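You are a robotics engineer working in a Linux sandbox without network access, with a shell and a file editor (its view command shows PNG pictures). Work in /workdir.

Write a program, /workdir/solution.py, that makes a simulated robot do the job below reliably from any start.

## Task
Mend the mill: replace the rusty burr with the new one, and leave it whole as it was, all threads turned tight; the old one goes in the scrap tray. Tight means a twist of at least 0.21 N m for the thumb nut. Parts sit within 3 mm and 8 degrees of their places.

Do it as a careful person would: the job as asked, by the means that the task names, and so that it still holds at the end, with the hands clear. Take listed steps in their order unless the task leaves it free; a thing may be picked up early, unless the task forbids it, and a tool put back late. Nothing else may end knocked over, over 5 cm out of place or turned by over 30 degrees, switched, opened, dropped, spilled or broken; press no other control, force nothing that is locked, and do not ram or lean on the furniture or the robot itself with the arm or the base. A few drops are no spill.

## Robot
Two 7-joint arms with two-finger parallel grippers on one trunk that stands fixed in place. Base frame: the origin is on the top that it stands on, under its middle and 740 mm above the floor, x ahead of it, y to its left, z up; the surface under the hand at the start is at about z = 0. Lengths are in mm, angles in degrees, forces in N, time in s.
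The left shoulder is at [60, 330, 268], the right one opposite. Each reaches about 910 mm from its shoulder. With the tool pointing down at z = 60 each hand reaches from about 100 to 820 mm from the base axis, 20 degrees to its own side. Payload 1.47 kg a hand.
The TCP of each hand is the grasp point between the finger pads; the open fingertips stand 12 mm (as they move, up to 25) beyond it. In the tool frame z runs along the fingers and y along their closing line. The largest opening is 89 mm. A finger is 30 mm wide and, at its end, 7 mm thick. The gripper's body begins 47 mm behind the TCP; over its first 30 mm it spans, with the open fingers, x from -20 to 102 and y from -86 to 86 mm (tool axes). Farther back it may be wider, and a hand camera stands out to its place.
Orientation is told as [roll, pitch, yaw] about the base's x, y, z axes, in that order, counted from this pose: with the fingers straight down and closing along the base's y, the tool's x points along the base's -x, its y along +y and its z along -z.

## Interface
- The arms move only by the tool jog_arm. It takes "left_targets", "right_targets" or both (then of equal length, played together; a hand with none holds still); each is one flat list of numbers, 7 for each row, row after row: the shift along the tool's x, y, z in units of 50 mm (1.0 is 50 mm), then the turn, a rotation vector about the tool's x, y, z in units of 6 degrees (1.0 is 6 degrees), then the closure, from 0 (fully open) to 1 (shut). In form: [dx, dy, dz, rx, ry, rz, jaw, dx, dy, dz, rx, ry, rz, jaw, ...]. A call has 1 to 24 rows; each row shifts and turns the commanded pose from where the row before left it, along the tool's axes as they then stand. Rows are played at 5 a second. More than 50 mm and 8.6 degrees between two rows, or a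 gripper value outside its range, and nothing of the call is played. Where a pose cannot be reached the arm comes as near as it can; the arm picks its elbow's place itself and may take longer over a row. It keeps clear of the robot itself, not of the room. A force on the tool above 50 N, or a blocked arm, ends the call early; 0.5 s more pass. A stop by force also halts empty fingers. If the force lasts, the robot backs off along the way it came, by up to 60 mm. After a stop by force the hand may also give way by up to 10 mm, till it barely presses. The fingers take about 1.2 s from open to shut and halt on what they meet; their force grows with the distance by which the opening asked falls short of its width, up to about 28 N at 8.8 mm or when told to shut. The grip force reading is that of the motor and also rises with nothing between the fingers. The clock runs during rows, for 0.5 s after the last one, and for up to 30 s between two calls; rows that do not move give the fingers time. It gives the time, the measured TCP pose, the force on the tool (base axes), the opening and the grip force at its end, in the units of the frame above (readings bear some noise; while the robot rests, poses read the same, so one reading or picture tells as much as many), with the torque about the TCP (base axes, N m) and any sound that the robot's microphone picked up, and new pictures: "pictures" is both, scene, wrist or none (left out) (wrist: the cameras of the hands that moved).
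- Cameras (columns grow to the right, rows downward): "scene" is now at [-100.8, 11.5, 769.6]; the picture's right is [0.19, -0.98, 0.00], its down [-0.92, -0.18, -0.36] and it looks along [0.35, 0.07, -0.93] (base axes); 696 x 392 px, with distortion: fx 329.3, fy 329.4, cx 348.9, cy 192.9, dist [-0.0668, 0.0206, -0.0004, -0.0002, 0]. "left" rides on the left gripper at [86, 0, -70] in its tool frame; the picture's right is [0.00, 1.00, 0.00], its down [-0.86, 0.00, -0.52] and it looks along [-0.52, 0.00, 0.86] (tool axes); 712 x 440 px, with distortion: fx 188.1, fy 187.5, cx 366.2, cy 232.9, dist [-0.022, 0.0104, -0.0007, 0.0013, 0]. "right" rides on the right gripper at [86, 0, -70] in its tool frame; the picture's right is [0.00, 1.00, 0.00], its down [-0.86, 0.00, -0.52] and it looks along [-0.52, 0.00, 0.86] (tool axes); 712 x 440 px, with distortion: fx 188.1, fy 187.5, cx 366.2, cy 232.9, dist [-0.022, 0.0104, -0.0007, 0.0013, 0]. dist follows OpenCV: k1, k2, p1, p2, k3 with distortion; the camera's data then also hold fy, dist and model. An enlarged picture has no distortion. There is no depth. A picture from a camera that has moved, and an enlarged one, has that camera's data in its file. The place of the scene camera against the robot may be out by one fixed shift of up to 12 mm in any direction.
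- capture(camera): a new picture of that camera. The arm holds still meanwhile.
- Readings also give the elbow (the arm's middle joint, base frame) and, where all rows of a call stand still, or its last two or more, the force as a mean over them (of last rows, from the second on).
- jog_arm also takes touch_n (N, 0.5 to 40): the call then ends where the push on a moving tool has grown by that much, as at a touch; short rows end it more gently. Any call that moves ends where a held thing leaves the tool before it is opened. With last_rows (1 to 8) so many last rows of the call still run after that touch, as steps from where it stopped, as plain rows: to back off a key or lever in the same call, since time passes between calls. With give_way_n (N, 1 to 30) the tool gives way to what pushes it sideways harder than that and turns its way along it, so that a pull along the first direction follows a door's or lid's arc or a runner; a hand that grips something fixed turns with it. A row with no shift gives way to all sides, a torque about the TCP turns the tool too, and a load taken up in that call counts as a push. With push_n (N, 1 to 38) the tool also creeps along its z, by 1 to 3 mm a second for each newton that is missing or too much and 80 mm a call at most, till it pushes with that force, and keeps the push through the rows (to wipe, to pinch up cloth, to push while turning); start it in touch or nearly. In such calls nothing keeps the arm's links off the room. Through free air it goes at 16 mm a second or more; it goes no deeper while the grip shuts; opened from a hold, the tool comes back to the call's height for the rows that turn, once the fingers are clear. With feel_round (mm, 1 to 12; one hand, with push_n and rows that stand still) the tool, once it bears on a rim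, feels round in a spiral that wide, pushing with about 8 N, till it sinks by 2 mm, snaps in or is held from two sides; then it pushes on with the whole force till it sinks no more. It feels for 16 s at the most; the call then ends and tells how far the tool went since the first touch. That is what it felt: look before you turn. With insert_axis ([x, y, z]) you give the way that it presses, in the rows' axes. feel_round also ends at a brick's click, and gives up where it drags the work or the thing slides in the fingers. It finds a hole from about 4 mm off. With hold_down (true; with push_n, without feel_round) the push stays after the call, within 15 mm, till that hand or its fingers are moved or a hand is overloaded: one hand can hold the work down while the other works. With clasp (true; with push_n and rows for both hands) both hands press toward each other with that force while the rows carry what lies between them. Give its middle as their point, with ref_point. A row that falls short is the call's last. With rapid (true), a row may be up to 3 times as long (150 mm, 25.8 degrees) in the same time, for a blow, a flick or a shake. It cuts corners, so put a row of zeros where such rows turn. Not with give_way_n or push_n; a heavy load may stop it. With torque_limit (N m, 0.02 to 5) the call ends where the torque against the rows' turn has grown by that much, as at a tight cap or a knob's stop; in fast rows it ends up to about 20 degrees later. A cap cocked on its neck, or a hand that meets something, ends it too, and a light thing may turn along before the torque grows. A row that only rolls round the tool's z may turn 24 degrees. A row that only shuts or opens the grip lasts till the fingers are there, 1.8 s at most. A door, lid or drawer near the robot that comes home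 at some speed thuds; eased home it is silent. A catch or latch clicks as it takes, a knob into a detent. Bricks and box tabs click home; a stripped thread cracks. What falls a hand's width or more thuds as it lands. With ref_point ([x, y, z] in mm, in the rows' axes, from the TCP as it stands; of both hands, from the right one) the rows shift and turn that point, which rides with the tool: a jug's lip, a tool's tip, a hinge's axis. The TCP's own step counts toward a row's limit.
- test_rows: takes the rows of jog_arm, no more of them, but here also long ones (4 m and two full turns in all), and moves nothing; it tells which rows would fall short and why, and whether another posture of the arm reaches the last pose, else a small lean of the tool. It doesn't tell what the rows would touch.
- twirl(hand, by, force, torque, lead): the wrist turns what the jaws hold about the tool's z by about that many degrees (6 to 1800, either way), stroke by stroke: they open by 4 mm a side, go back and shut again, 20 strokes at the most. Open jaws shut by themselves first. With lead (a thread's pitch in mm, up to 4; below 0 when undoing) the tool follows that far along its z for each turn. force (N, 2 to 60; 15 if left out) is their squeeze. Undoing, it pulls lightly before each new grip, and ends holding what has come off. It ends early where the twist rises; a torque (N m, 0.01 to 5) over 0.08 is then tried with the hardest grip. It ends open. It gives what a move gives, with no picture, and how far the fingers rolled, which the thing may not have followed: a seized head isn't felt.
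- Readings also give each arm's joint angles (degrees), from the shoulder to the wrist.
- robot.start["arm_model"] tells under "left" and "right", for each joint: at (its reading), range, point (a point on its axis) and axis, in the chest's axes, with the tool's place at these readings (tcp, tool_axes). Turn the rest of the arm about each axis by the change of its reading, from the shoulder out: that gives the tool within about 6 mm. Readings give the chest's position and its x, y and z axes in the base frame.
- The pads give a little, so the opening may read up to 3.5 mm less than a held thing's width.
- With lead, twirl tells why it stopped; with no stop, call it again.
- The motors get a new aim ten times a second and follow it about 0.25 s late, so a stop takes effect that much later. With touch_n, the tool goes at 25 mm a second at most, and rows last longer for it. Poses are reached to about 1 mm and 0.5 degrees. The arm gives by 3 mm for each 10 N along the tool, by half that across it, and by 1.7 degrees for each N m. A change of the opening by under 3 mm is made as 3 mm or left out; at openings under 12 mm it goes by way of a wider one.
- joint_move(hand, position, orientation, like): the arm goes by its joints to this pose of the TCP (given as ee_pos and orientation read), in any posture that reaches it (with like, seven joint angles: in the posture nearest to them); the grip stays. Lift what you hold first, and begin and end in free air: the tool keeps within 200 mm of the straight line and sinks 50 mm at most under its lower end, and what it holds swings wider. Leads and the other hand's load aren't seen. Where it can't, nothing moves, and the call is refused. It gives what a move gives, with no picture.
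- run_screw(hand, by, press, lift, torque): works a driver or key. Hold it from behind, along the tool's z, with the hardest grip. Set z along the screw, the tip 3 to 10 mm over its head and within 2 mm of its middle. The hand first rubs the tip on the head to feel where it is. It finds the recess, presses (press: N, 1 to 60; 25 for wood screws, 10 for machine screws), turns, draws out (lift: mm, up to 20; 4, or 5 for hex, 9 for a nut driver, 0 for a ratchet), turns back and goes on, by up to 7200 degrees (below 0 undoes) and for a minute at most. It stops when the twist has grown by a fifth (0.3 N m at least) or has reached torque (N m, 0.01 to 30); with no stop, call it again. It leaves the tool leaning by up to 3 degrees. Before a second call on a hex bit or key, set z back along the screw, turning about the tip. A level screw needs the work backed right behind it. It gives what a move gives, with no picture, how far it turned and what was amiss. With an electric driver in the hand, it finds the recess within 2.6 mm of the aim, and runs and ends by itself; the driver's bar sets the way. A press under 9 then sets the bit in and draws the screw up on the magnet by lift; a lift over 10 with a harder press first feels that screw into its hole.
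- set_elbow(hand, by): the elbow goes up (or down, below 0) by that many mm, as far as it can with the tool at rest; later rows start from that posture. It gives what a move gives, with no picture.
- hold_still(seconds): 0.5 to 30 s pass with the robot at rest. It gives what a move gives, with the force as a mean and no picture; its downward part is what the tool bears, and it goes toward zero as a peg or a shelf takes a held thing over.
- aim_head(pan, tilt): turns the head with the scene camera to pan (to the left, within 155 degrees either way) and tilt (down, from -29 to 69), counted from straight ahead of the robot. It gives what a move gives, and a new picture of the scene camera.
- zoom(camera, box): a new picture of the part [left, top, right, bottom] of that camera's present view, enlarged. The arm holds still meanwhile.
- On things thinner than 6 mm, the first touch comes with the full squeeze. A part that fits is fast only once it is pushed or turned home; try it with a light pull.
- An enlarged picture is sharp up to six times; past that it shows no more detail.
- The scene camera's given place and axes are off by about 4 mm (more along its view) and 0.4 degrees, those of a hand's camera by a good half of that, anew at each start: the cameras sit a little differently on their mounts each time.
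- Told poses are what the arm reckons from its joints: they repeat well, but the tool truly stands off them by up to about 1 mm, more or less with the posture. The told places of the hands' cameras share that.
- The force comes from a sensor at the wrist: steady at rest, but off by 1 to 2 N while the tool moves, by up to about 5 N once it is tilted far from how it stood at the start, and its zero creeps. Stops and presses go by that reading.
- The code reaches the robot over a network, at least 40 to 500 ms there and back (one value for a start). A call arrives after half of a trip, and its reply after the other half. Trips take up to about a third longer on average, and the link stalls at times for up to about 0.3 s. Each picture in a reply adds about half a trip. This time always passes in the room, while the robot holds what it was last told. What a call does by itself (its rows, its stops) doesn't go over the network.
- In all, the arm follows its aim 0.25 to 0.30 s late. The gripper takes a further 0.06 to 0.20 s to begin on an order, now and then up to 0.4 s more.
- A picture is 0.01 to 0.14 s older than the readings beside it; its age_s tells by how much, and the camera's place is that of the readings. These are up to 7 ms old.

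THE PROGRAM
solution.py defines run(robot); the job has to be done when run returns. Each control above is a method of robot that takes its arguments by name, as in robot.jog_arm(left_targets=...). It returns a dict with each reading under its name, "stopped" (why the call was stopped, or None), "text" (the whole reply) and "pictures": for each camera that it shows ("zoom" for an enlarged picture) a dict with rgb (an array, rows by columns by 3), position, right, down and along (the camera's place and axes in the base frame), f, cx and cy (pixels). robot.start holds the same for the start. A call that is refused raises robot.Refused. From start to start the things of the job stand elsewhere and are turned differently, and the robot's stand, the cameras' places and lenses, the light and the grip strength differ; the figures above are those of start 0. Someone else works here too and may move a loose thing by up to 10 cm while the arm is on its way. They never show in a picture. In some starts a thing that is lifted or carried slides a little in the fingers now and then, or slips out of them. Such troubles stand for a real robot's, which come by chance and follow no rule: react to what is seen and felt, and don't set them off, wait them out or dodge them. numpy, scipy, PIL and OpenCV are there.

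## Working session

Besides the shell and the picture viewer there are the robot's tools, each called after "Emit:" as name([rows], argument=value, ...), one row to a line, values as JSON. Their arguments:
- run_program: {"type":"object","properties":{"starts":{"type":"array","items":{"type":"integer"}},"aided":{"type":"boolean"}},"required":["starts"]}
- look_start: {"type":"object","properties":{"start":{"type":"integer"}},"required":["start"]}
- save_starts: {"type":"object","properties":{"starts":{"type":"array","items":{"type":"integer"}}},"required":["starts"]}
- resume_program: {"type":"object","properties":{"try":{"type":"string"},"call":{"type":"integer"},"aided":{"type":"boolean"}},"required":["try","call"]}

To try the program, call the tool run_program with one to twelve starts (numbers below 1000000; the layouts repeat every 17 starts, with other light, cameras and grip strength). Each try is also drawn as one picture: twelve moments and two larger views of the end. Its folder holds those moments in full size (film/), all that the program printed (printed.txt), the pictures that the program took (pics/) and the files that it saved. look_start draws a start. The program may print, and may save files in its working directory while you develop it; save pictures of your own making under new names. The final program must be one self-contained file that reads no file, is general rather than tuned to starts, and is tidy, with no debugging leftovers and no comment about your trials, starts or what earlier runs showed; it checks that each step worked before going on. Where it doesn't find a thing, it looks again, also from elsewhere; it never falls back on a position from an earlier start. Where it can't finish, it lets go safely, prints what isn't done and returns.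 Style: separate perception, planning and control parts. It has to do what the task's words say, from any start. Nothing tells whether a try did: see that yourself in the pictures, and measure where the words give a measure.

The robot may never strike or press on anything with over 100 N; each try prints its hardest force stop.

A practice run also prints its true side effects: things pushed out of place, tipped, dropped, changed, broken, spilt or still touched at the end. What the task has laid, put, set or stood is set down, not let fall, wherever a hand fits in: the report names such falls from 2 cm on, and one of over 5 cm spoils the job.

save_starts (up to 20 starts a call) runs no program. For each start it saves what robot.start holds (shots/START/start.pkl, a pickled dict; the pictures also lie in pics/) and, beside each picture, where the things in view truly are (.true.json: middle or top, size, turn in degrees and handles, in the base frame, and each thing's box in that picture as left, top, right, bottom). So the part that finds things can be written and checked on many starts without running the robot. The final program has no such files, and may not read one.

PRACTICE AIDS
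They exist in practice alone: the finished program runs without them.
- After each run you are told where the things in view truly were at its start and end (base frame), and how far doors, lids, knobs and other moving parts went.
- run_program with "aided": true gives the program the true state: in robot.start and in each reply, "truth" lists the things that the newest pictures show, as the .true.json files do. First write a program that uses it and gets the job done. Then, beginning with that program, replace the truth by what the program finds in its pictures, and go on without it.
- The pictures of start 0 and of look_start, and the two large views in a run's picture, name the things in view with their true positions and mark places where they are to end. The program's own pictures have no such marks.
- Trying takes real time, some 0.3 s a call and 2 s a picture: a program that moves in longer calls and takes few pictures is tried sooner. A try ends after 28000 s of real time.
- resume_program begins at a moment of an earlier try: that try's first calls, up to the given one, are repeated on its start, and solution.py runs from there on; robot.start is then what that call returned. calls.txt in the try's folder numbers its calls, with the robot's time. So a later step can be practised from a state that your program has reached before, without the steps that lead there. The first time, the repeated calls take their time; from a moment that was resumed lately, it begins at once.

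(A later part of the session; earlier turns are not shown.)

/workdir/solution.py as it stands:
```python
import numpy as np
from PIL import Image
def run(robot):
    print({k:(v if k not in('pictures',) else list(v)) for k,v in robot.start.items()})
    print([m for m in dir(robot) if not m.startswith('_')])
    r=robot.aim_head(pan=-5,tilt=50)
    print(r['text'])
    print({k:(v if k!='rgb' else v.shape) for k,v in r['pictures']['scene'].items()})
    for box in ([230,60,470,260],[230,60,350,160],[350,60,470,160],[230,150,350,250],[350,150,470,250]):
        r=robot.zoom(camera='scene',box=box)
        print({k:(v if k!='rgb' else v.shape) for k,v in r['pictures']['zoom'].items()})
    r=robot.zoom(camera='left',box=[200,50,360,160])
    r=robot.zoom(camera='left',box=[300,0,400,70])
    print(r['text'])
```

View /workdir/runs/002_start0/pics/002_zoom.png

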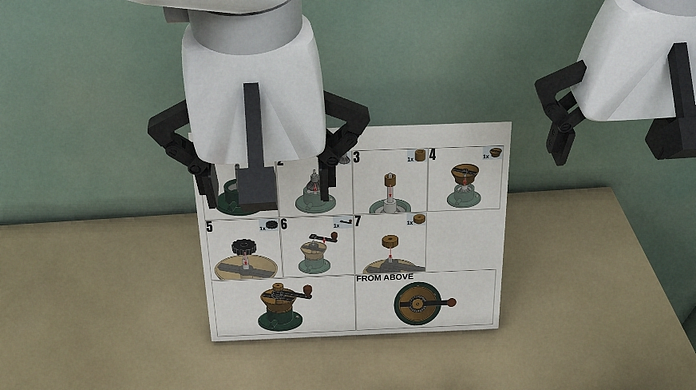

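View /workdir/runs/002_start0/pics/003_zoom.png

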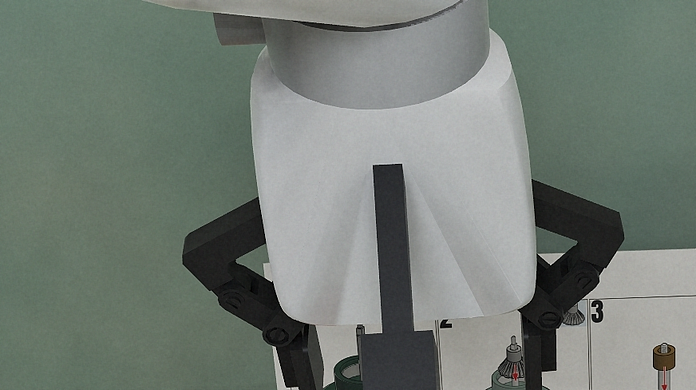

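View /workdir/runs/002_start0/pics/004_zoom.png

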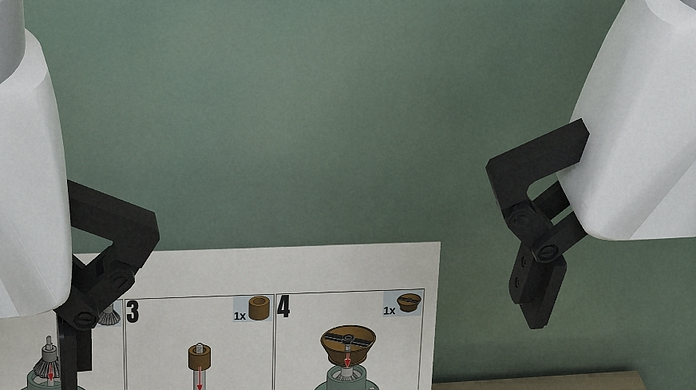

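View /workdir/runs/002_start0/pics/007_zoom.png

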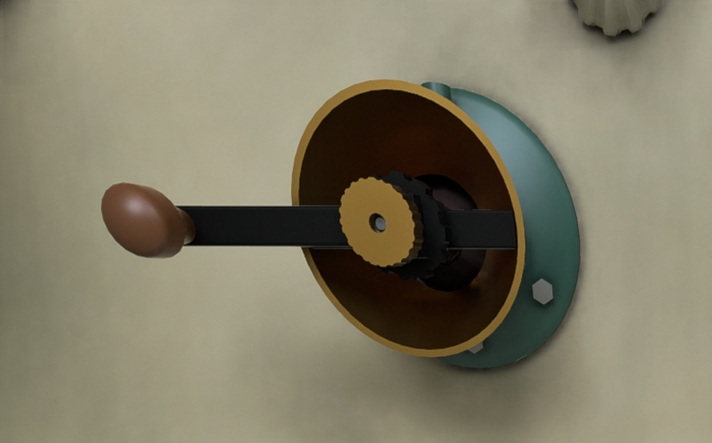

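View /workdir/runs/002_start0/film.png

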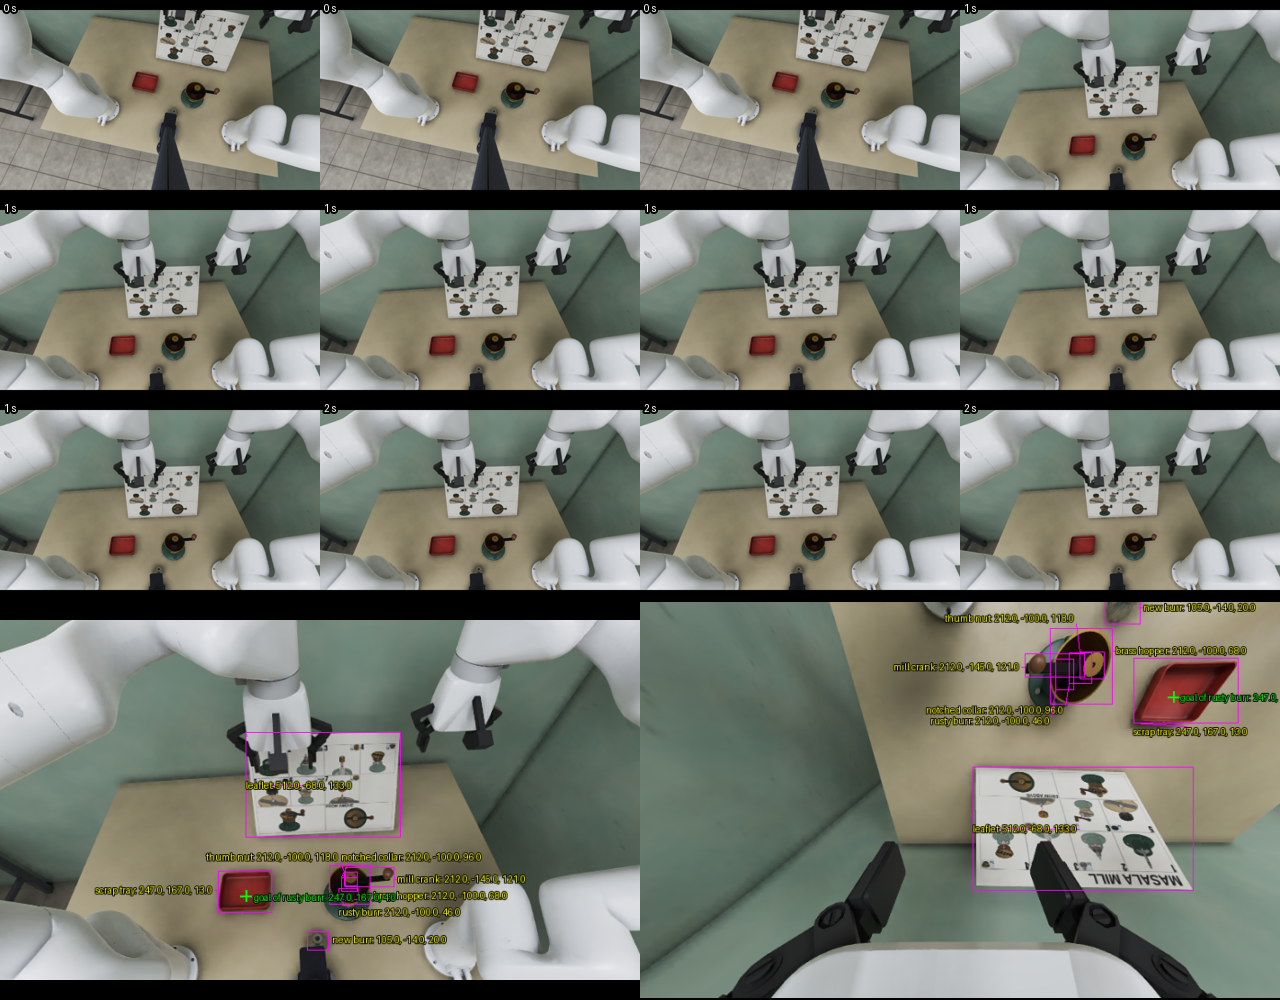

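```bash
cd /workdir; cat > /tmp/ov.py <<'EOF'
import pickle, json, numpy as np
from PIL import Image
ims=[]
for s in range(17):
    st=pickle.load(open(f'shots/{s}/start.pkl','rb'))
    th={}
    for c in ('scene','left','right'):
        for t in json.load(open(f'shots/{s}/pics/000_{c}.true.json'))['things']:
            if 'centre' in t: th[t['name']]=t
    print(s, 'L',st['left_ee_pos'],st['left_orientation'],'R',st['right_ee_pos'],st['right_orientation'],st['head pan, tilt'], st['chest position'])
    for k,t in th.items(): print('    ',k,t['centre'],t['size'],t['yaw'],t['foot_top_z'])
    ims.append(st['pictures']['scene']['rgb'])
W=np.zeros((392*3,696*3,3),np.uint8)
for j in range(2):
    W[:]=0
    for i,im in enumerate(ims[j*9:j*9+9]):
        W[(i//3)*392:(i//3+1)*392,(i%3)*696:(i%3+1)*696]=im
    Image.fromarray(W).save(f'/tmp/ov{j}.png')
EOF
python3 /tmp/ov.py
```

```text
0 L [319.5, 26.8, 406.5] [0.0, 0.0, 0.0] R [357.3, -294.6, 396.3] [0.0, 0.0, -0.1] [11.0, 69.0] [-0.1, -0.1, 267.9]
     new burr [105.0, -14.0, 20.0] [51.0, 51.0, 40.0] -28.0 [0.0, 40.0]
     brass hopper [212.0, -100.0, 68.0] [100.0, 100.0, 47.0] -90.0 [44.0, 91.0]
     notched collar [212.0, -100.0, 96.0] [38.0, 38.0, 10.0] -90.0 [91.0, 101.0]
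     mill crank [212.0, -145.0, 121.0] [112.0, 24.0, 41.0] -90.0 [101.0, 142.0]
     thumb nut [212.0, -100.0, 118.0] [29.0, 29.0, 16.0] -90.0 [110.0, 126.0]
     rusty burr [212.0, -100.0, 46.0] [51.0, 51.0, 40.0] -90.0 [26.0, 66.0]
     leaflet [512.0, -68.0, 133.0] [420.0, 193.0, 265.0] -92.0 [0.0, 265.0]
     scrap tray [247.0, 167.0, 13.0] [130.0, 100.0, 26.0] 88.0 [0.0, 26.0]
1 L [359.1, 479.3, 396.0] [0.0, 0.0, 0.0] R [391.1, 18.0, 398.6] [0.0, 0.0, 0.0] [13.9, 66.8] [0.1, 0.1, 268.0]
     new burr [146.0, 200.0, 20.0] [51.0, 51.0, 40.0] -38.0 [0.0, 40.0]
     brass bush [150.0, 62.0, 74.0] [19.0, 19.0, 15.0] -135.0 [66.0, 81.0]
     brass hopper [150.0, 62.0, 68.0] [100.0, 100.0, 47.0] -135.0 [44.0, 91.0]
     notched collar [150.0, 62.0, 96.0] [38.0, 38.0, 10.0] -135.0 [91.0, 101.0]
     mill crank [118.0, 30.0, 121.0] [112.0, 24.0, 41.0] -135.0 [101.0, 142.0]
     thumb nut [150.0, 62.0, 118.0] [29.0, 29.0, 16.0] -135.0 [110.0, 126.0]
     rusty burr [150.0, 62.0, 46.0] [51.0, 51.0, 40.0] -135.0 [26.0, 66.0]
     leaflet [487.0, 76.0, 133.0] [420.0, 193.0, 265.0] -116.0 [0.0, 265.0]
2 L [364.8, 144.4, 416.4] [-0.1, 0.0, 0.1] R [358.8, -157.7, 422.0] [0.1, 0.0, 0.0] [3.1, 65.4] [-0.1, 0.1, 267.9]
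     new burr [268.0, 41.0, 20.0] [51.0, 51.0, 40.0] 11.0 [0.0, 40.0]
     brass hopper [212.0, -100.0, 68.0] [100.0, 100.0, 47.0] -90.0 [44.0, 91.0]
     notched collar [212.0, -100.0, 96.0] [38.0, 38.0, 10.0] -90.0 [91.0, 101.0]
     mill crank [212.0, -145.0, 121.0] [112.0, 24.0, 41.0] -90.0 [101.0, 142.0]
     thumb nut [212.0, -100.0, 118.0] [29.0, 29.0, 16.0] -90.0 [110.0, 126.0]
     rusty burr [212.0, -100.0, 46.0] [51.0, 51.0, 40.0] -90.0 [26.0, 66.0]
     leaflet [512.0, 31.0, 133.0] [420.0, 193.0, 265.0] -75.0 [0.0, 265.0]
3 L [386.0, 513.9, 342.6] [0.0, 0.0, 0.0] R [462.8, -0.4, 330.5] [0.0, 0.0, 0.0] [5.7, 64.3] [0.0, 0.1, 268.0]
     new burr [479.0, 273.0, 20.0] [51.0, 51.0, 40.0] 60.0 [0.0, 40.0]
     brass hopper [150.0, 62.0, 68.0] [100.0, 100.0, 47.0] -135.0 [44.0, 91.0]
     notched collar [150.0, 62.0, 96.0] [38.0, 38.0, 10.0] -135.0 [91.0, 101.0]
     mill crank [118.0, 30.0, 121.0] [112.0, 24.0, 41.0] -135.0 [101.0, 142.0]
     thumb nut [150.0, 62.0, 118.0] [29.0, 29.0, 16.0] -135.0 [110.0, 126.0]
     rusty burr [150.0, 62.0, 46.0] [51.0, 51.0, 40.0] -135.0 [26.0, 66.0]
     leaflet [524.0, 65.0, 133.0] [420.0, 193.0, 265.0] -141.0 [0.0, 265.0]
     scrap tray [279.0, 200.0, 13.0] [130.0, 100.0, 26.0] -46.0 [0.0, 26.0]
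4 L [391.1, -15.5, 417.3] [0.0, 0.0, -0.1] R [391.1, -507.5, 346.3] [0.0, 0.0, 0.0] [-13.7, 68.2] [0.1, 0.1, 268.0]
     new burr [203.0, 129.0, 20.0] [51.0, 51.0, 40.0] 59.0 [0.0, 40.0]
     brass bush [212.0, -200.0, 74.0] [19.0, 19.0, 15.0] -90.0 [66.0, 81.0]
     brass hopper [212.0, -200.0, 68.0] [100.0, 100.0, 47.0] -90.0 [44.0, 91.0]
     notched collar [212.0, -200.0, 96.0] [38.0, 38.0, 10.0] -90.0 [91.0, 101.0]
     mill crank [212.0, -245.0, 121.0] [112.0, 24.0, 41.0] -90.0 [101.0, 142.0]
     thumb nut [212.0, -200.0, 118.0] [29.0, 29.0, 16.0] -90.0 [110.0, 126.0]
     rusty burr [212.0, -200.0, 46.0] [51.0, 51.0, 40.0] -90.0 [26.0, 66.0]
     leaflet [513.0, -75.0, 133.0] [420.0, 193.0, 265.0] -83.0 [0.0, 265.0]
5 L [389.9, -40.3, 297.9] [0.0, -0.1, 0.1] R [413.0, -447.3, 367.4] [0.0, 0.1, 0.1] [-4.2, 66.7] [0.1, 0.1, 268.0]
     new burr [215.0, -94.0, 20.0] [51.0, 51.0, 40.0] 111.0 [0.0, 40.0]
     brass bush [212.0, -250.0, 74.0] [19.0, 19.0, 15.0] -90.0 [66.0, 81.0]
     brass hopper [212.0, -250.0, 68.0] [100.0, 100.0, 47.0] -90.0 [44.0, 91.0]
     notched collar [212.0, -250.0, 96.0] [38.0, 38.0, 10.0] -90.0 [91.0, 101.0]
     mill crank [212.0, -295.0, 121.0] [112.0, 24.0, 41.0] -90.0 [101.0, 142.0]
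     thumb nut [212.0, -250.0, 118.0] [29.0, 29.0, 16.0] -90.0 [110.0, 126.0]
     rusty burr [212.0, -250.0, 46.0] [51.0, 51.0, 40.0] -90.0 [26.0, 66.0]
     leaflet [504.0, -85.0, 133.0] [420.0, 193.0, 265.0] -94.0 [0.0, 265.0]
     scrap tray [115.0, 166.0, 13.0] [130.0, 100.0, 26.0] -3.0 [0.0, 26.0]
6 L [392.2, -9.3, 407.7] [0.0, 0.0, 0.1] R [341.6, -410.2, 363.3] [-0.1, -0.1, -0.2] [2.6, 67.2] [-0.1, -0.1, 267.9]
     new burr [163.0, -8.0, 20.0] [51.0, 51.0, 40.0] -109.0 [0.0, 40.0]
     brass hopper [262.0, -200.0, 68.0] [100.0, 100.0, 47.0] -90.0 [44.0, 91.0]
     notched collar [262.0, -200.0, 96.0] [38.0, 38.0, 10.0] -90.0 [91.0, 101.0]
     mill crank [262.0, -245.0, 121.0] [112.0, 24.0, 41.0] -90.0 [101.0, 142.0]
     thumb nut [262.0, -200.0, 118.0] [29.0, 29.0, 16.0] -90.0 [110.0, 126.0]
     rusty burr [262.0, -200.0, 46.0] [51.0, 51.0, 40.0] -90.0 [26.0, 66.0]
     leaflet [523.0, 43.0, 133.0] [420.0, 193.0, 265.0] -71.0 [0.0, 265.0]
7 L [494.1, 3.4, 344.7] [0.0, 0.0, 0.0] R [453.4, -485.2, 380.8] [-0.1, -0.2, -0.1] [-16.7, 67.6] [0.2, -0.0, 268.1]
     new burr [222.0, -23.0, 20.0] [51.0, 51.0, 40.0] -86.0 [0.0, 40.0]
     brass bush [262.0, -200.0, 74.0] [19.0, 19.0, 15.0] -90.0 [66.0, 81.0]
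     brass hopper [262.0, -200.0, 68.0] [100.0, 100.0, 47.0] -90.0 [44.0, 91.0]
     notched collar [262.0, -200.0, 96.0] [38.0, 38.0, 10.0] -90.0 [91.0, 101.0]
     mill crank [262.0, -245.0, 121.0] [112.0, 24.0, 41.0] -90.0 [101.0, 142.0]
     thumb nut [262.0, -200.0, 118.0] [29.0, 29.0, 16.0] -90.0 [110.0, 126.0]
     rusty burr [262.0, -200.0, 46.0] [51.0, 51.0, 40.0] -90.0 [26.0, 66.0]
     leaflet [561.0, -136.0, 133.0] [420.0, 193.0, 265.0] -108.0 [0.0, 265.0]
8 L [367.9, 397.3, 324.0] [0.0, -0.1, -0.1] R [391.5, 7.5, 379.5] [0.0, 0.0, 0.0] [12.2, 67.7] [-0.0, -0.0, 267.9]
     new burr [266.0, 41.0, 20.0] [51.0, 51.0, 40.0] -126.0 [0.0, 40.0]
     brass hopper [150.0, 62.0, 68.0] [100.0, 100.0, 47.0] -135.0 [44.0, 91.0]
     notched collar [150.0, 62.0, 96.0] [38.0, 38.0, 10.0] -135.0 [91.0, 101.0]
     mill crank [118.0, 30.0, 121.0] [112.0, 24.0, 41.0] -135.0 [101.0, 142.0]
     thumb nut [150.0, 62.0, 118.0] [29.0, 29.0, 16.0] -135.0 [110.0, 126.0]
     rusty burr [150.0, 62.0, 46.0] [51.0, 51.0, 40.0] -135.0 [26.0, 66.0]
     leaflet [451.0, -32.0, 133.0] [420.0, 193.0, 265.0] -124.0 [0.0, 265.0]
     scrap tray [227.0, 261.0, 13.0] [130.0, 100.0, 26.0] 108.0 [0.0, 26.0]
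9 L [386.4, -63.7, 337.3] [0.0, 0.0, 0.0] R [185.7, -710.0, 339.8] [0.0, 0.0, -0.1] [-17.7, 65.2] [0.0, 0.1, 267.9]
     new burr [249.0, 35.0, 20.0] [51.0, 51.0, 40.0] 65.0 [0.0, 40.0]
     brass bush [212.0, -300.0, 74.0] [19.0, 19.0, 15.0] -90.0 [66.0, 81.0]
     brass hopper [212.0, -300.0, 68.0] [100.0, 100.0, 47.0] -90.0 [44.0, 91.0]
     notched collar [212.0, -300.0, 96.0] [38.0, 38.0, 10.0] -90.0 [91.0, 101.0]
     mill crank [212.0, -345.0, 121.0] [112.0, 24.0, 41.0] -90.0 [101.0, 142.0]
     thumb nut [212.0, -300.0, 118.0] [29.0, 29.0, 16.0] -90.0 [110.0, 126.0]
     rusty burr [212.0, -300.0, 46.0] [51.0, 51.0, 40.0] -90.0 [26.0, 66.0]
     leaflet [493.0, -260.0, 133.0] [420.0, 193.0, 265.0] -100.0 [0.0, 265.0]
     scrap tray [135.0, -113.0, 13.0] [130.0, 100.0, 26.0] 147.0 [0.0, 26.0]
10 L [462.6, -14.6, 345.1] [0.0, 0.0, 0.0] R [338.1, -415.3, 383.1] [0.0, 0.0, 0.0] [-16.5, 66.3] [-0.0, 0.1, 268.1]
     new burr [278.0, -192.0, 20.0] [51.0, 51.0, 40.0] -179.0 [0.0, 40.0]
     brass bush [262.0, -350.0, 74.0] [19.0, 19.0, 15.0] -90.0 [66.0, 81.0]
     brass hopper [262.0, -350.0, 68.0] [100.0, 100.0, 47.0] -90.0 [44.0, 91.0]
     notched collar [262.0, -350.0, 96.0] [38.0, 38.0, 10.0] -90.0 [91.0, 101.0]
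     mill crank [262.0, -395.0, 121.0] [112.0, 24.0, 41.0] -90.0 [101.0, 142.0]
     thumb nut [262.0, -350.0, 118.0] [29.0, 29.0, 16.0] -90.0 [110.0, 126.0]
     rusty burr [262.0, -350.0, 46.0] [51.0, 51.0, 40.0] -90.0 [26.0, 66.0]
     leaflet [529.0, -116.0, 133.0] [420.0, 193.0, 265.0] -102.0 [0.0, 265.0]
11 L [414.9, 509.2, 424.6] [0.0, 0.1, 0.0] R [317.7, 42.1, 366.9] [0.0, 0.0, 0.0] [56.8, 68.8] [0.0, 0.0, 267.9]
     new burr [269.0, 389.0, 20.0] [51.0, 51.0, 40.0] 144.0 [0.0, 40.0]
     brass hopper [150.0, 62.0, 68.0] [100.0, 100.0, 47.0] -135.0 [44.0, 91.0]
     notched collar [150.0, 62.0, 96.0] [38.0, 38.0, 10.0] -135.0 [91.0, 101.0]
     mill crank [118.0, 30.0, 121.0] [112.0, 24.0, 41.0] -135.0 [101.0, 142.0]
     thumb nut [150.0, 62.0, 118.0] [29.0, 29.0, 16.0] -135.0 [110.0, 126.0]
     rusty burr [150.0, 62.0, 46.0] [51.0, 51.0, 40.0] -135.0 [26.0, 66.0]
     leaflet [500.0, 63.0, 133.0] [420.0, 193.0, 265.0] -125.0 [0.0, 265.0]
     scrap tray [250.0, 183.0, 13.0] [130.0, 100.0, 26.0] -55.0 [0.0, 26.0]
12 L [461.9, -27.8, 341.7] [0.0, 0.0, 0.1] R [353.8, -366.9, 358.6] [0.0, 0.0, 0.0] [-21.6, 60.6] [0.1, -0.1, 267.8]
     new burr [200.0, -107.0, 20.0] [51.0, 51.0, 40.0] 157.0 [0.0, 40.0]
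     brass bush [262.0, -250.0, 74.0] [19.0, 19.0, 15.0] -90.0 [66.0, 81.0]
     brass hopper [262.0, -250.0, 68.0] [100.0, 100.0, 47.0] -90.0 [44.0, 91.0]
     notched collar [262.0, -250.0, 96.0] [38.0, 38.0, 10.0] -90.0 [91.0, 101.0]
     mill crank [262.0, -295.0, 121.0] [112.0, 24.0, 41.0] -90.0 [101.0, 142.0]
     thumb nut [262.0, -250.0, 118.0] [29.0, 29.0, 16.0] -90.0 [110.0, 126.0]
     rusty burr [262.0, -250.0, 46.0] [51.0, 51.0, 40.0] -90.0 [26.0, 66.0]
     leaflet [597.0, -162.0, 133.0] [420.0, 193.0, 265.0] -91.0 [0.0, 265.0]
     scrap tray [209.0, 107.0, 13.0] [130.0, 100.0, 26.0] -62.0 [0.0, 26.0]
13 L [370.0, 523.4, 326.9] [0.0, 0.0, 0.0] R [388.2, 49.6, 323.2] [0.0, 0.0, 0.0] [50.4, 68.8] [0.0, 0.2, 268.0]
     new burr [229.0, 327.0, 20.0] [51.0, 51.0, 40.0] -177.0 [0.0, 40.0]
     brass hopper [150.0, 62.0, 68.0] [100.0, 100.0, 47.0] -135.0 [44.0, 91.0]
     notched collar [150.0, 62.0, 96.0] [38.0, 38.0, 10.0] -135.0 [91.0, 101.0]
     mill crank [118.0, 30.0, 121.0] [112.0, 24.0, 41.0] -135.0 [101.0, 142.0]
     thumb nut [150.0, 62.0, 118.0] [29.0, 29.0, 16.0] -135.0 [110.0, 126.0]
     rusty burr [150.0, 62.0, 46.0] [51.0, 51.0, 40.0] -135.0 [26.0, 66.0]
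     leaflet [521.0, 35.0, 133.0] [420.0, 193.0, 265.0] -126.0 [0.0, 265.0]
     scrap tray [306.0, 227.0, 13.0] [130.0, 100.0, 26.0] -117.0 [0.0, 26.0]
14 L [390.9, -22.9, 418.9] [0.0, 0.0, 0.0] R [357.8, -531.3, 390.0] [0.0, 0.0, 0.0] [-2.6, 68.2] [-0.1, 0.1, 268.1]
     new burr [110.0, -7.0, 20.0] [51.0, 51.0, 40.0] -101.0 [0.0, 40.0]
     brass hopper [262.0, -250.0, 68.0] [100.0, 100.0, 47.0] -90.0 [44.0, 91.0]
     notched collar [262.0, -250.0, 96.0] [38.0, 38.0, 10.0] -90.0 [91.0, 101.0]
     mill crank [262.0, -295.0, 121.0] [112.0, 24.0, 41.0] -90.0 [101.0, 142.0]
     thumb nut [262.0, -250.0, 118.0] [29.0, 29.0, 16.0] -90.0 [110.0, 126.0]
     rusty burr [262.0, -250.0, 46.0] [51.0, 51.0, 40.0] -90.0 [26.0, 66.0]
     leaflet [493.0, 1.0, 133.0] [420.0, 193.0, 265.0] -78.0 [0.0, 265.0]
15 L [385.4, -69.1, 378.3] [0.1, -0.1, 0.0] R [350.6, -453.8, 372.2] [0.0, 0.0, 0.0] [-23.0, 64.3] [0.1, 0.1, 267.9]
     new burr [167.0, 118.0, 20.0] [51.0, 51.0, 40.0] 39.0 [0.0, 40.0]
     brass hopper [212.0, -200.0, 68.0] [100.0, 100.0, 47.0] -90.0 [44.0, 91.0]
     notched collar [212.0, -200.0, 96.0] [38.0, 38.0, 10.0] -90.0 [91.0, 101.0]
     mill crank [212.0, -245.0, 121.0] [112.0, 24.0, 41.0] -90.0 [101.0, 142.0]
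     thumb nut [212.0, -200.0, 118.0] [29.0, 29.0, 16.0] -90.0 [110.0, 126.0]
     rusty burr [212.0, -200.0, 46.0] [51.0, 51.0, 40.0] -90.0 [26.0, 66.0]
     leaflet [501.0, 39.0, 133.0] [420.0, 193.0, 265.0] -76.0 [0.0, 265.0]
     scrap tray [140.0, -18.0, 13.0] [130.0, 100.0, 26.0] -22.0 [0.0, 26.0]
16 L [391.5, -11.4, 408.7] [0.0, 0.0, 0.0] R [186.2, -710.1, 323.4] [0.0, 0.0, 0.0] [-17.4, 62.0] [-0.0, -0.1, 267.9]
     new burr [266.0, -172.0, 20.0] [51.0, 51.0, 40.0] 16.0 [0.0, 40.0]
     brass bush [212.0, -300.0, 74.0] [19.0, 19.0, 15.0] -90.0 [66.0, 81.0]
     brass hopper [212.0, -300.0, 68.0] [100.0, 100.0, 47.0] -90.0 [44.0, 91.0]
     notched collar [212.0, -300.0, 96.0] [38.0, 38.0, 10.0] -90.0 [91.0, 101.0]
     mill crank [212.0, -345.0, 121.0] [112.0, 24.0, 41.0] -90.0 [101.0, 142.0]
     thumb nut [212.0, -300.0, 118.0] [29.0, 29.0, 16.0] -90.0 [110.0, 126.0]
     rusty burr [212.0, -300.0, 46.0] [51.0, 51.0, 40.0] -90.0 [26.0, 66.0]
     leaflet [492.0, -125.0, 133.0] [420.0, 193.0, 265.0] -98.0 [0.0, 265.0]
```

View /tmp/ov0.png

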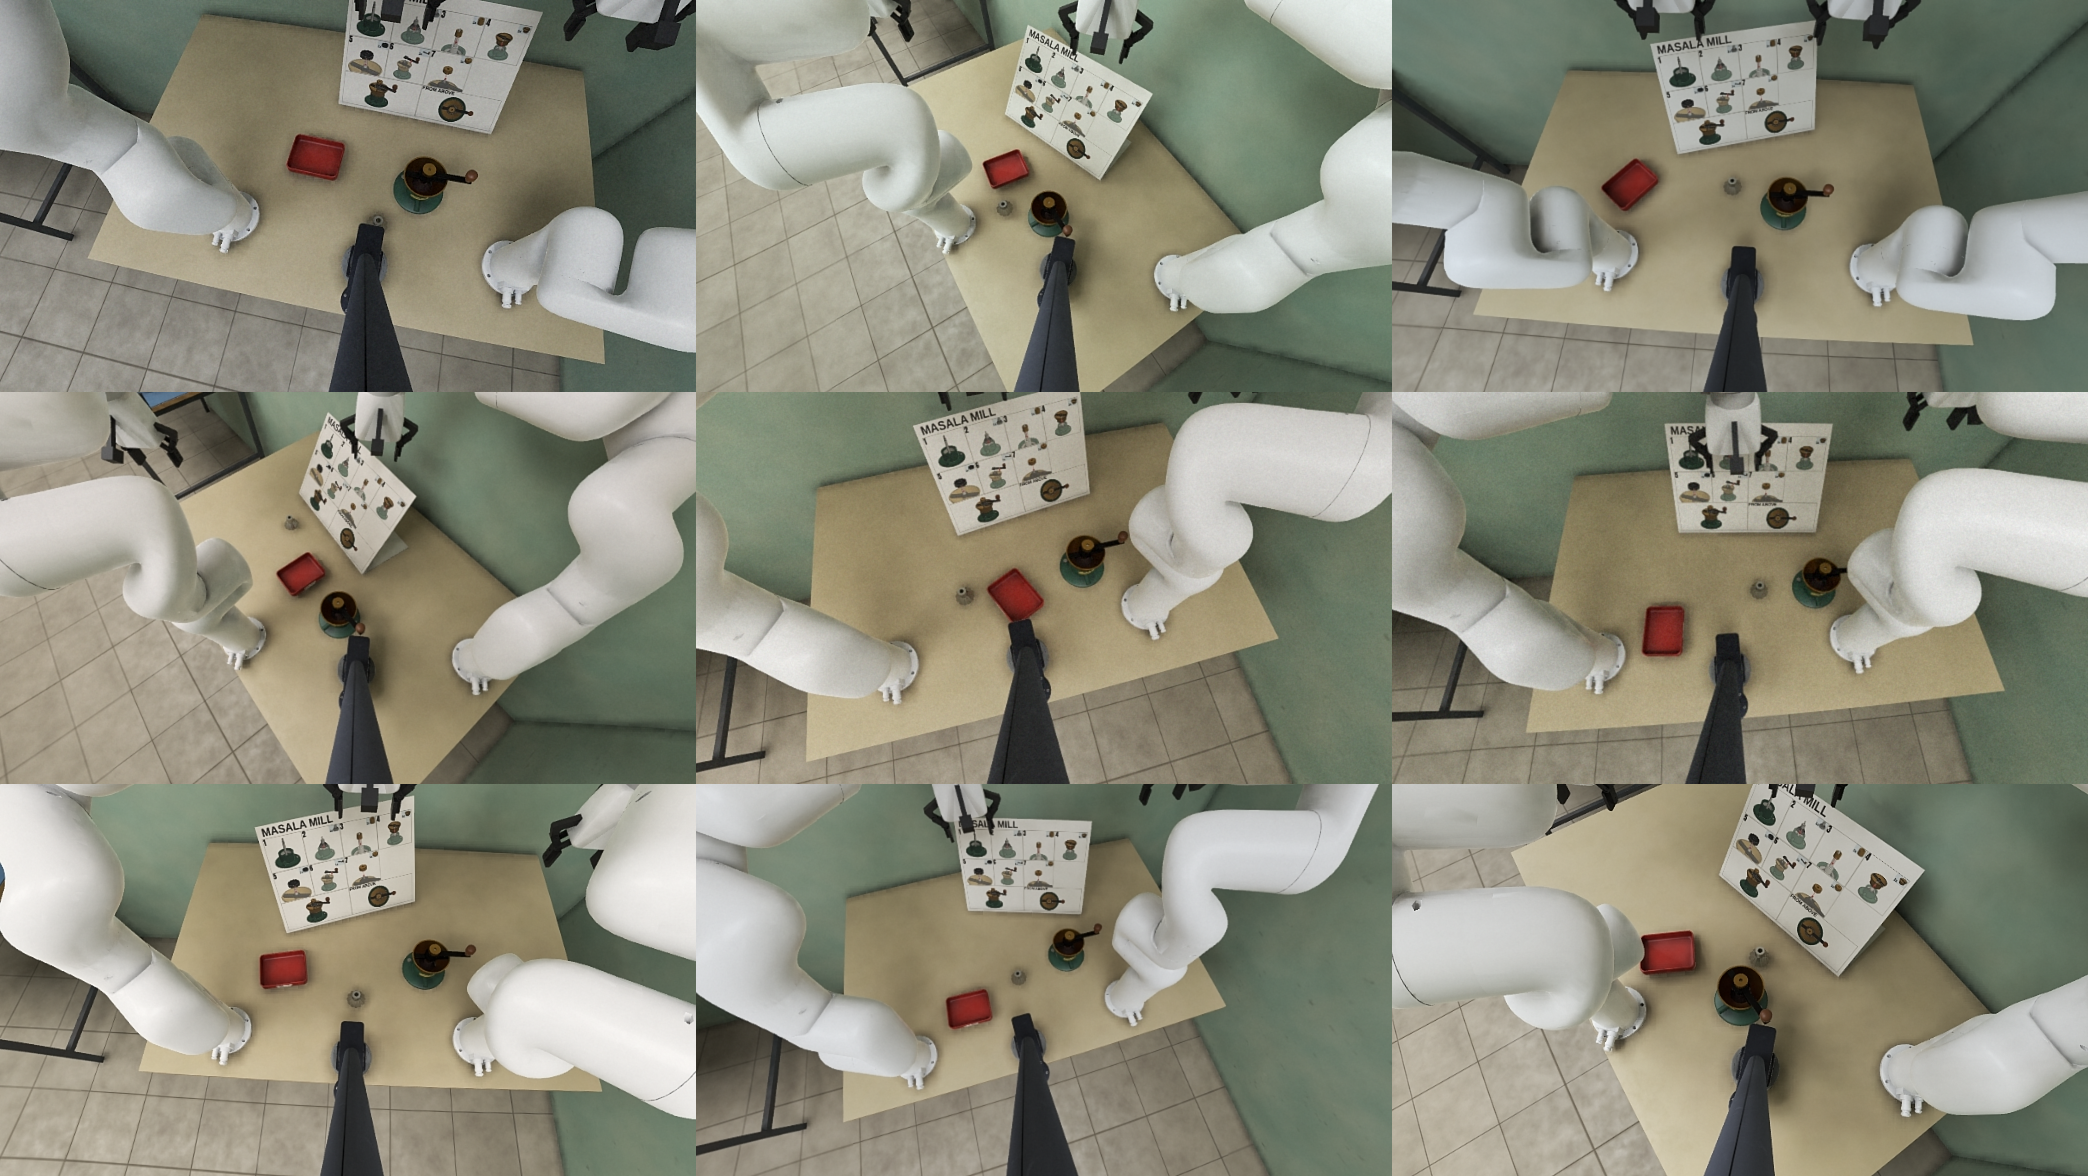

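View /tmp/ov1.png

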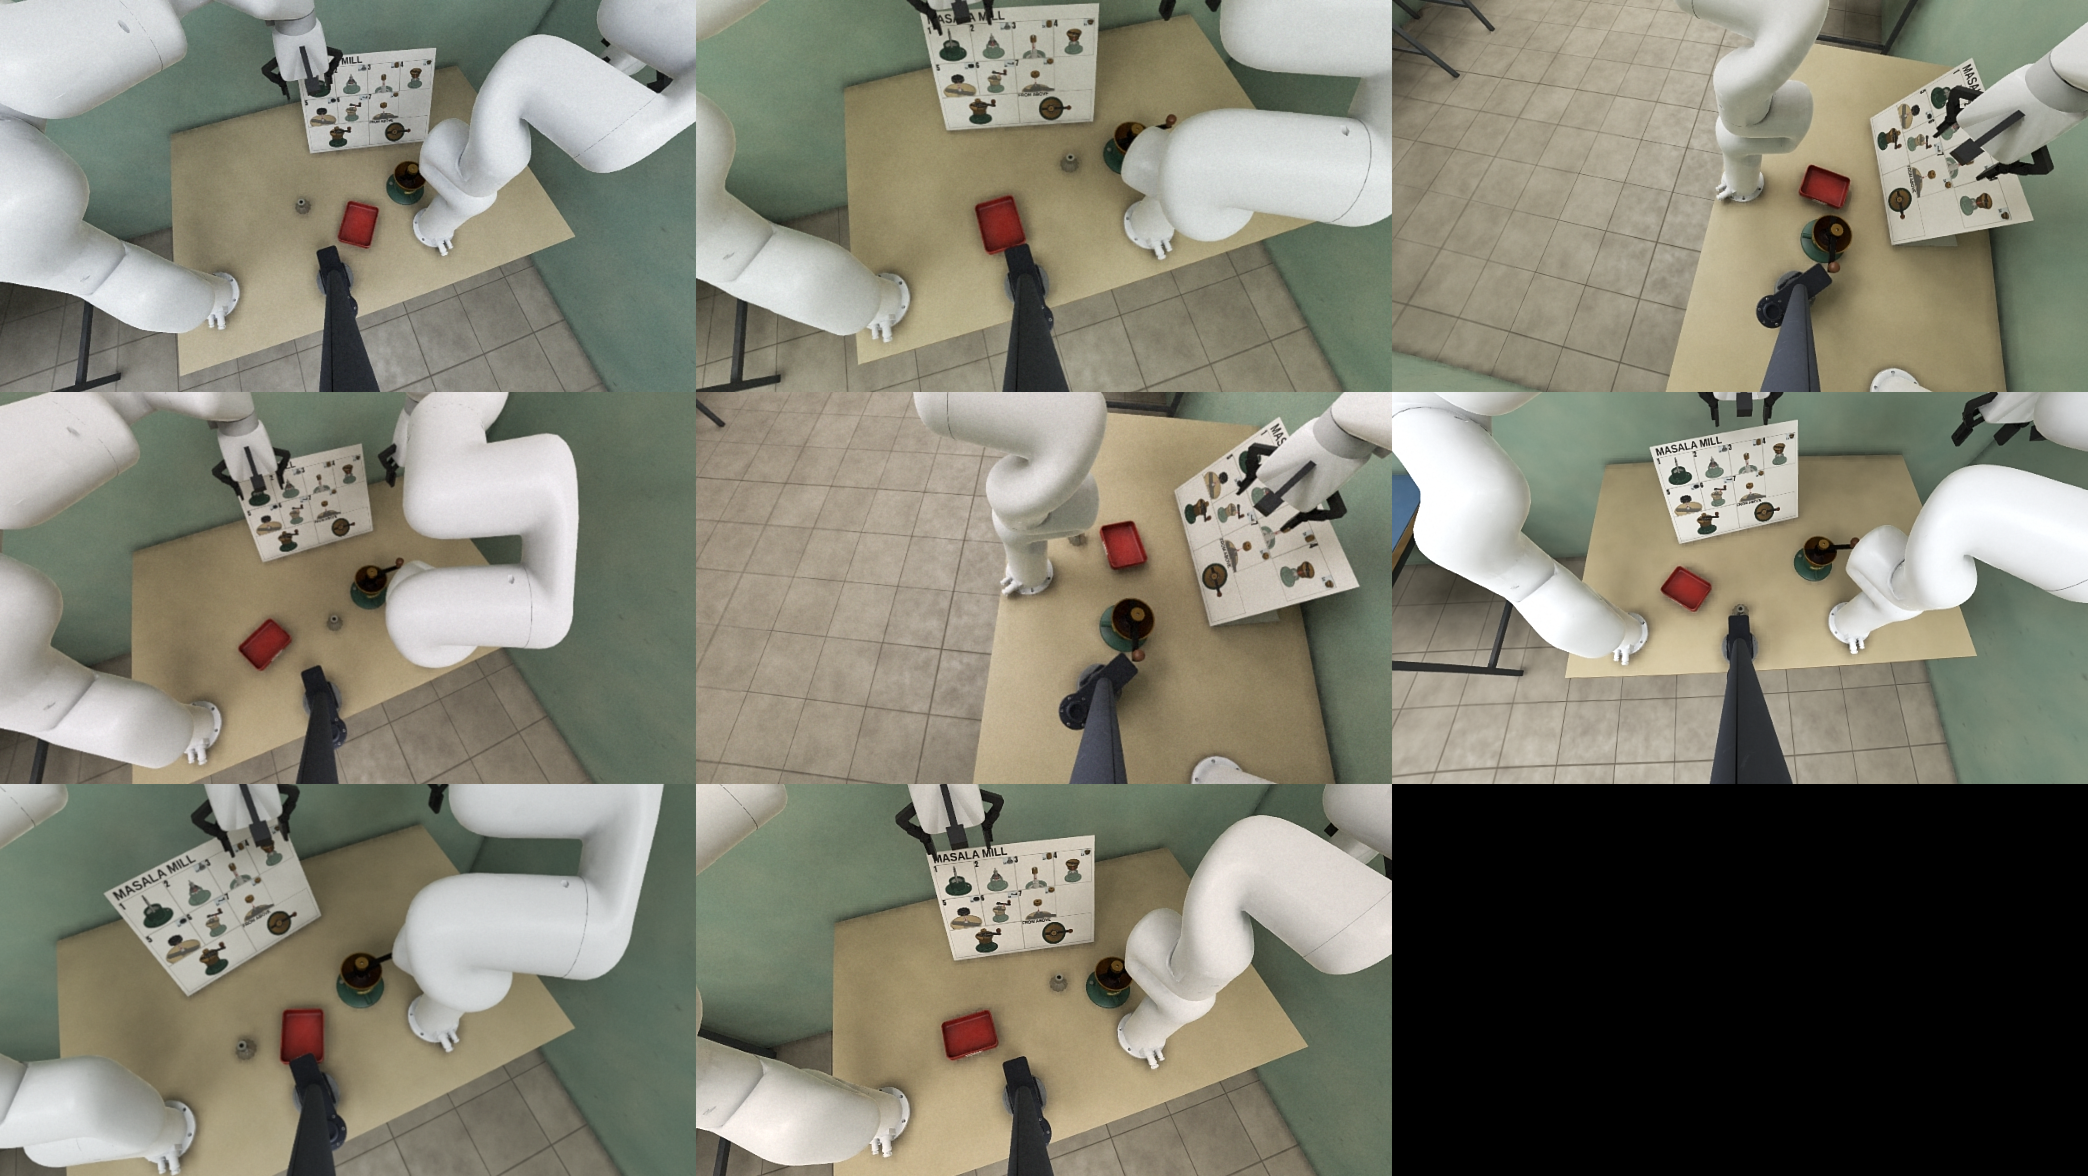

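```bash
mkdir -p /workdir/dev; cd /workdir; cat > dev/lib0.py <<'EOF'
import numpy as np, cv2, pickle
from scipy.spatial.transform import Rotation as Rot
R0=np.diag([-1.,1.,-1.])
def Rof(o): return Rot.from_euler('xyz',o,degrees=True).as_matrix()@R0
def Oof(R): return Rot.from_matrix(R@R0).as_euler('xyz',degrees=True)
def down(yaw,pitch=0): return Rot.from_euler('z',yaw,degrees=True).as_matrix()@Rot.from_euler('y',pitch,degrees=True).as_matrix()@R0
class Arm:
    def __init__(s,robot,hand):
        s.r=robot; s.h=hand; s.last=robot.start; s.jaw=1-s.last[hand+'_gripper_width']/88.8
        s.jaw=min(1,max(0,s.jaw))
    @property
    def p(s): return np.array(s.last[s.h+'_ee_pos'],float)
    @property
    def R(s): return Rof(s.last[s.h+'_orientation'])
    def rd(s,k): return s.last[s.h+'_'+k]
    def show(s,tag=''):
        l=s.last
        print(f"[{l['time']:.1f}] {tag}: p",s.rd('ee_pos'),'o',s.rd('orientation'),'F',s.rd('force'),'T',s.rd('torque'),'w',s.rd('gripper_width'),'g',s.rd('gripper_force'),'q',s.rd('joint angles'),'stop',l['stopped'])
        ex=[t for t in l['text'].split('\n') if not t.startswith(('time','left_','right_','chest','head'))]
        if ex: print('     ',ex)
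    def rows(s,p,R,step=40,ang=8,p0=None,R0_=None):
        p0=s.p if p0 is None else p0; Ra=s.R if R0_ is None else R0_
        rv=Rot.from_matrix(Ra.T@R).as_rotvec()
        n=int(max(1,np.ceil(np.linalg.norm(p-p0)/step),np.ceil(np.degrees(np.linalg.norm(rv))/ang)))
        out=[]
        for i in range(n):
            Ri=Ra@Rot.from_rotvec(rv*i/n).as_matrix()
            out.append(list(Ri.T@(p-p0)/n/50)+list(np.degrees(rv)/n/6)+[s.jaw])
        return out
    def play(s,rows,**kw):
        for i in range(0,len(rows),24):
            s.last=s.r.jog_arm(**{s.h+'_targets':[float(x) for r in rows[i:i+24] for x in r]},**kw)
            if s.last['stopped']: break
        return s.last
    def go(s,p,R=None,step=40,ang=8,**kw):
        R=s.R if R is None else R
        return s.play(s.rows(np.array(p,float),R,step,ang),**kw)
    def grip(s,w,n=1,**kw):
        s.jaw=float(np.clip(1-w/88.8,0,1))
        return s.play([[0]*6+[s.jaw]]*n,**kw)
    def cap(s):
        s.last=s.r.capture(camera=s.h); return s.last['pictures'][s.h]
    def zoom_at(s,P,half,cam=None):
        cam=cam or s.cap()
        u,v=proj(cam,np.array(P,float))
        box=[u-half*1.6,v-half,u+half*1.6,v+half]
        box=[max(0,box[0]),max(0,box[1]),min(712,box[2]),min(440,box[3])]
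        return s.r.zoom(camera=s.h,box=[int(round(b)) for b in box])['pictures']['zoom']
def proj(c,P):
    d=np.asarray(P,float)-c['position']
    x=d@c['right']/(d@c['along']); y=d@c['down']/(d@c['along'])
    if 'dist' in c:
        k1,k2,p1,p2,k3=c['dist']; r2=x*x+y*y; g=1+k1*r2+k2*r2*r2+k3*r2**3
        x,y=x*g+2*p1*x*y+p2*(r2+2*x*x), y*g+p1*(r2+2*y*y)+2*p2*x*y
    return np.stack([c['f']*x+c['cx'],c.get('fy',c['f'])*y+c['cy']],-1)
EOF
cat > dev/e1.py <<'EOF'
def run(robot):
    L=Arm(robot,'left'); Rr=Arm(robot,'right')
    Rr.go([330,-480,400]); Rr.show('r')
    L.go([300,-68,400],down(0,-10)); L.show('a')
    c=L.cap()
    for y in (40,-68,-170):
        for P in ([560,y,200],[500,y,120],[450,y,45]):
            L.zoom_at(P,36,c)
    L.go([260,-100,230],down(0)); L.show('b')
    c=L.cap(); L.zoom_at([212,-100,90],80,c)
    L.go([212,-100,180],down(0)); L.show('c')
    c=L.cap(); L.zoom_at([212,-100,90],80,c)
    L.go([212,-100,180],down(-90)); L.show('d')
    c=L.cap(); L.zoom_at([212,-100,90],80,c)
    L.go([212,0,120],down(-90)); L.show('e')
    c=L.cap(); L.zoom_at([212,-100,70],80,c)
EOF
cat dev/lib0.py dev/e1.py > solution.py
```

```text
(no output)
```

Emit:
run_program(starts=[0], aided=true)

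```text
start 0: the program crashed; ended at 5 s after 12 calls; force stops 0; side effects: none; picture: runs/003_start0/film.png
truly, at the start (base frame, mm): new burr middle [105.0, -14.0, 20.0], turned -28.0 degrees; brass hopper middle [212.0, -100.0, 68.0], turned -90.0 degrees; notched collar middle [212.0, -100.0, 96.0], turned -90.0 degrees; mill crank middle [212.0, -145.0, 121.0], turned -90.0 degrees; thumb nut middle [212.0, -100.0, 118.0], turned -90.0 degrees; rusty burr middle [212.0, -100.0, 46.0], turned -90.0 degrees; scrap tray top [247.0, 167.0, 4.0], turned 88.0 degrees; leaflet middle [512.0, -68.0, 133.0], turned -92.0 degrees; scrap tray middle [247.0, 167.0, 13.0], turned 88.0 degrees
truly, at the end (base frame, mm): new burr middle [105.0, -14.0, 20.0], turned -28.0 degrees; brass hopper middle [212.0, -100.0, 68.0], turned -90.0 degrees; notched collar middle [212.0, -100.0, 96.0], turned -90.0 degrees; mill crank middle [212.0, -145.0, 121.0], turned -90.0 degrees; thumb nut middle [212.0, -100.0, 118.0], turned -90.0 degrees; rusty burr middle [212.0, -100.0, 46.0], turned -90.0 degrees; scrap tray top [247.0, 167.0, 4.0], turned 88.0 degrees; leaflet middle [512.0, -68.0, 133.0], turned -92.0 degrees
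[2.5] r: p [330.4, -478.9, 399.4] o [0.0, 0.0, -0.1] F [0.2, 0.0, -0.3] T [-0.01, 0.03, 0.0] w 88.8 g 0.1 q [64.4, -63.3, -40.1, 112.2, -40.5, 117.6, -157.9] stop None
      ["right joints allow a turn about the tool's z of: [360.0, -50.0]"]
[3.7] a: p [299.8, -68.4, 399.5] o [0.2, -9.8, 0.1] F [0.0, -0.3, -0.4] T [0.05, 0.0, 0.0] w 88.8 g 0.2 q [44.1, -5.4, 18.1, 96.0, -7.1, 84.8, -117.3] stop None
      ["left joints allow a turn about the tool's z of: [50.0, -290.0]"]
Traceback (most recent call last):
  File "solution.py", line 64, in run
    L.go([260,-100,230],down(0)); L.show('b')
    ~~~~^^^^^^^^^^^^^^^^^^^^^^^^
  File "solution.py", line 37, in go
    return s.play(s.rows(np.array(p,float),R,step,ang),**kw)
                  ~~~~~~^^^^^^^^^^^^^^^^^^^^^^^^^^^^^^
  File "solution.py", line 22, in rows
    p0=s.p if p0 is None else p0; Ra=s.R if R0_ is None else R0_
       ^^^
  File "solution.py", line 12, in p
    def p(s): return np.array(s.last[s.h+'_ee_pos'],float)
                              ~~~~~~^^^^^^^^^^^^^^^
KeyError: 'left_ee_pos'
```

```bash
cd /workdir; sed -i "s/s.last=s.r.capture(camera=s.h); return s.last\['pictures'\]\[s.h\]/return s.r.capture(camera=s.h)['pictures'][s.h]/" dev/lib0.py; cat dev/lib0.py dev/e1.py > solution.py
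cat > dev/mont.py <<'EOF'
import sys, glob
from PIL import Image
def mont(files,out,cols=3,scale=1.0,rot=0):
    ims=[Image.open(f).convert('RGB') for f in files]
    if rot: ims=[i.rotate(rot) for i in ims]
    w=int(max(i.width for i in ims)*scale); h=int(max(i.height for i in ims)*scale)
    rows=(len(ims)+cols-1)//cols
    W=Image.new('RGB',(w*cols,h*rows))
    for k,i in enumerate(ims): W.paste(i.resize((int(i.width*scale),int(i.height*scale))),((k%cols)*w,(k//cols)*h))
    W.save(out)
if __name__=='__main__':
    mont(sys.argv[5:],sys.argv[1],int(sys.argv[2]),float(sys.argv[3]),int(sys.argv[4]))
EOF
ls runs/003_start0/pics; python3 dev/mont.py /tmp/m.png 3 1 180 runs/003_start0/pics/*zoom.png
```

```text
000_left.json
000_left.png
000_right.json
000_right.png
000_scene.json
000_scene.png
003_left.json
003_left.png
004_zoom.json
004_zoom.png
005_zoom.json
005_zoom.png
006_zoom.json
006_zoom.png
007_zoom.json
007_zoom.png
008_zoom.json
008_zoom.png
009_zoom.json
009_zoom.png
010_zoom.json
010_zoom.png
011_zoom.json
011_zoom.png
012_zoom.json
012_zoom.png
```

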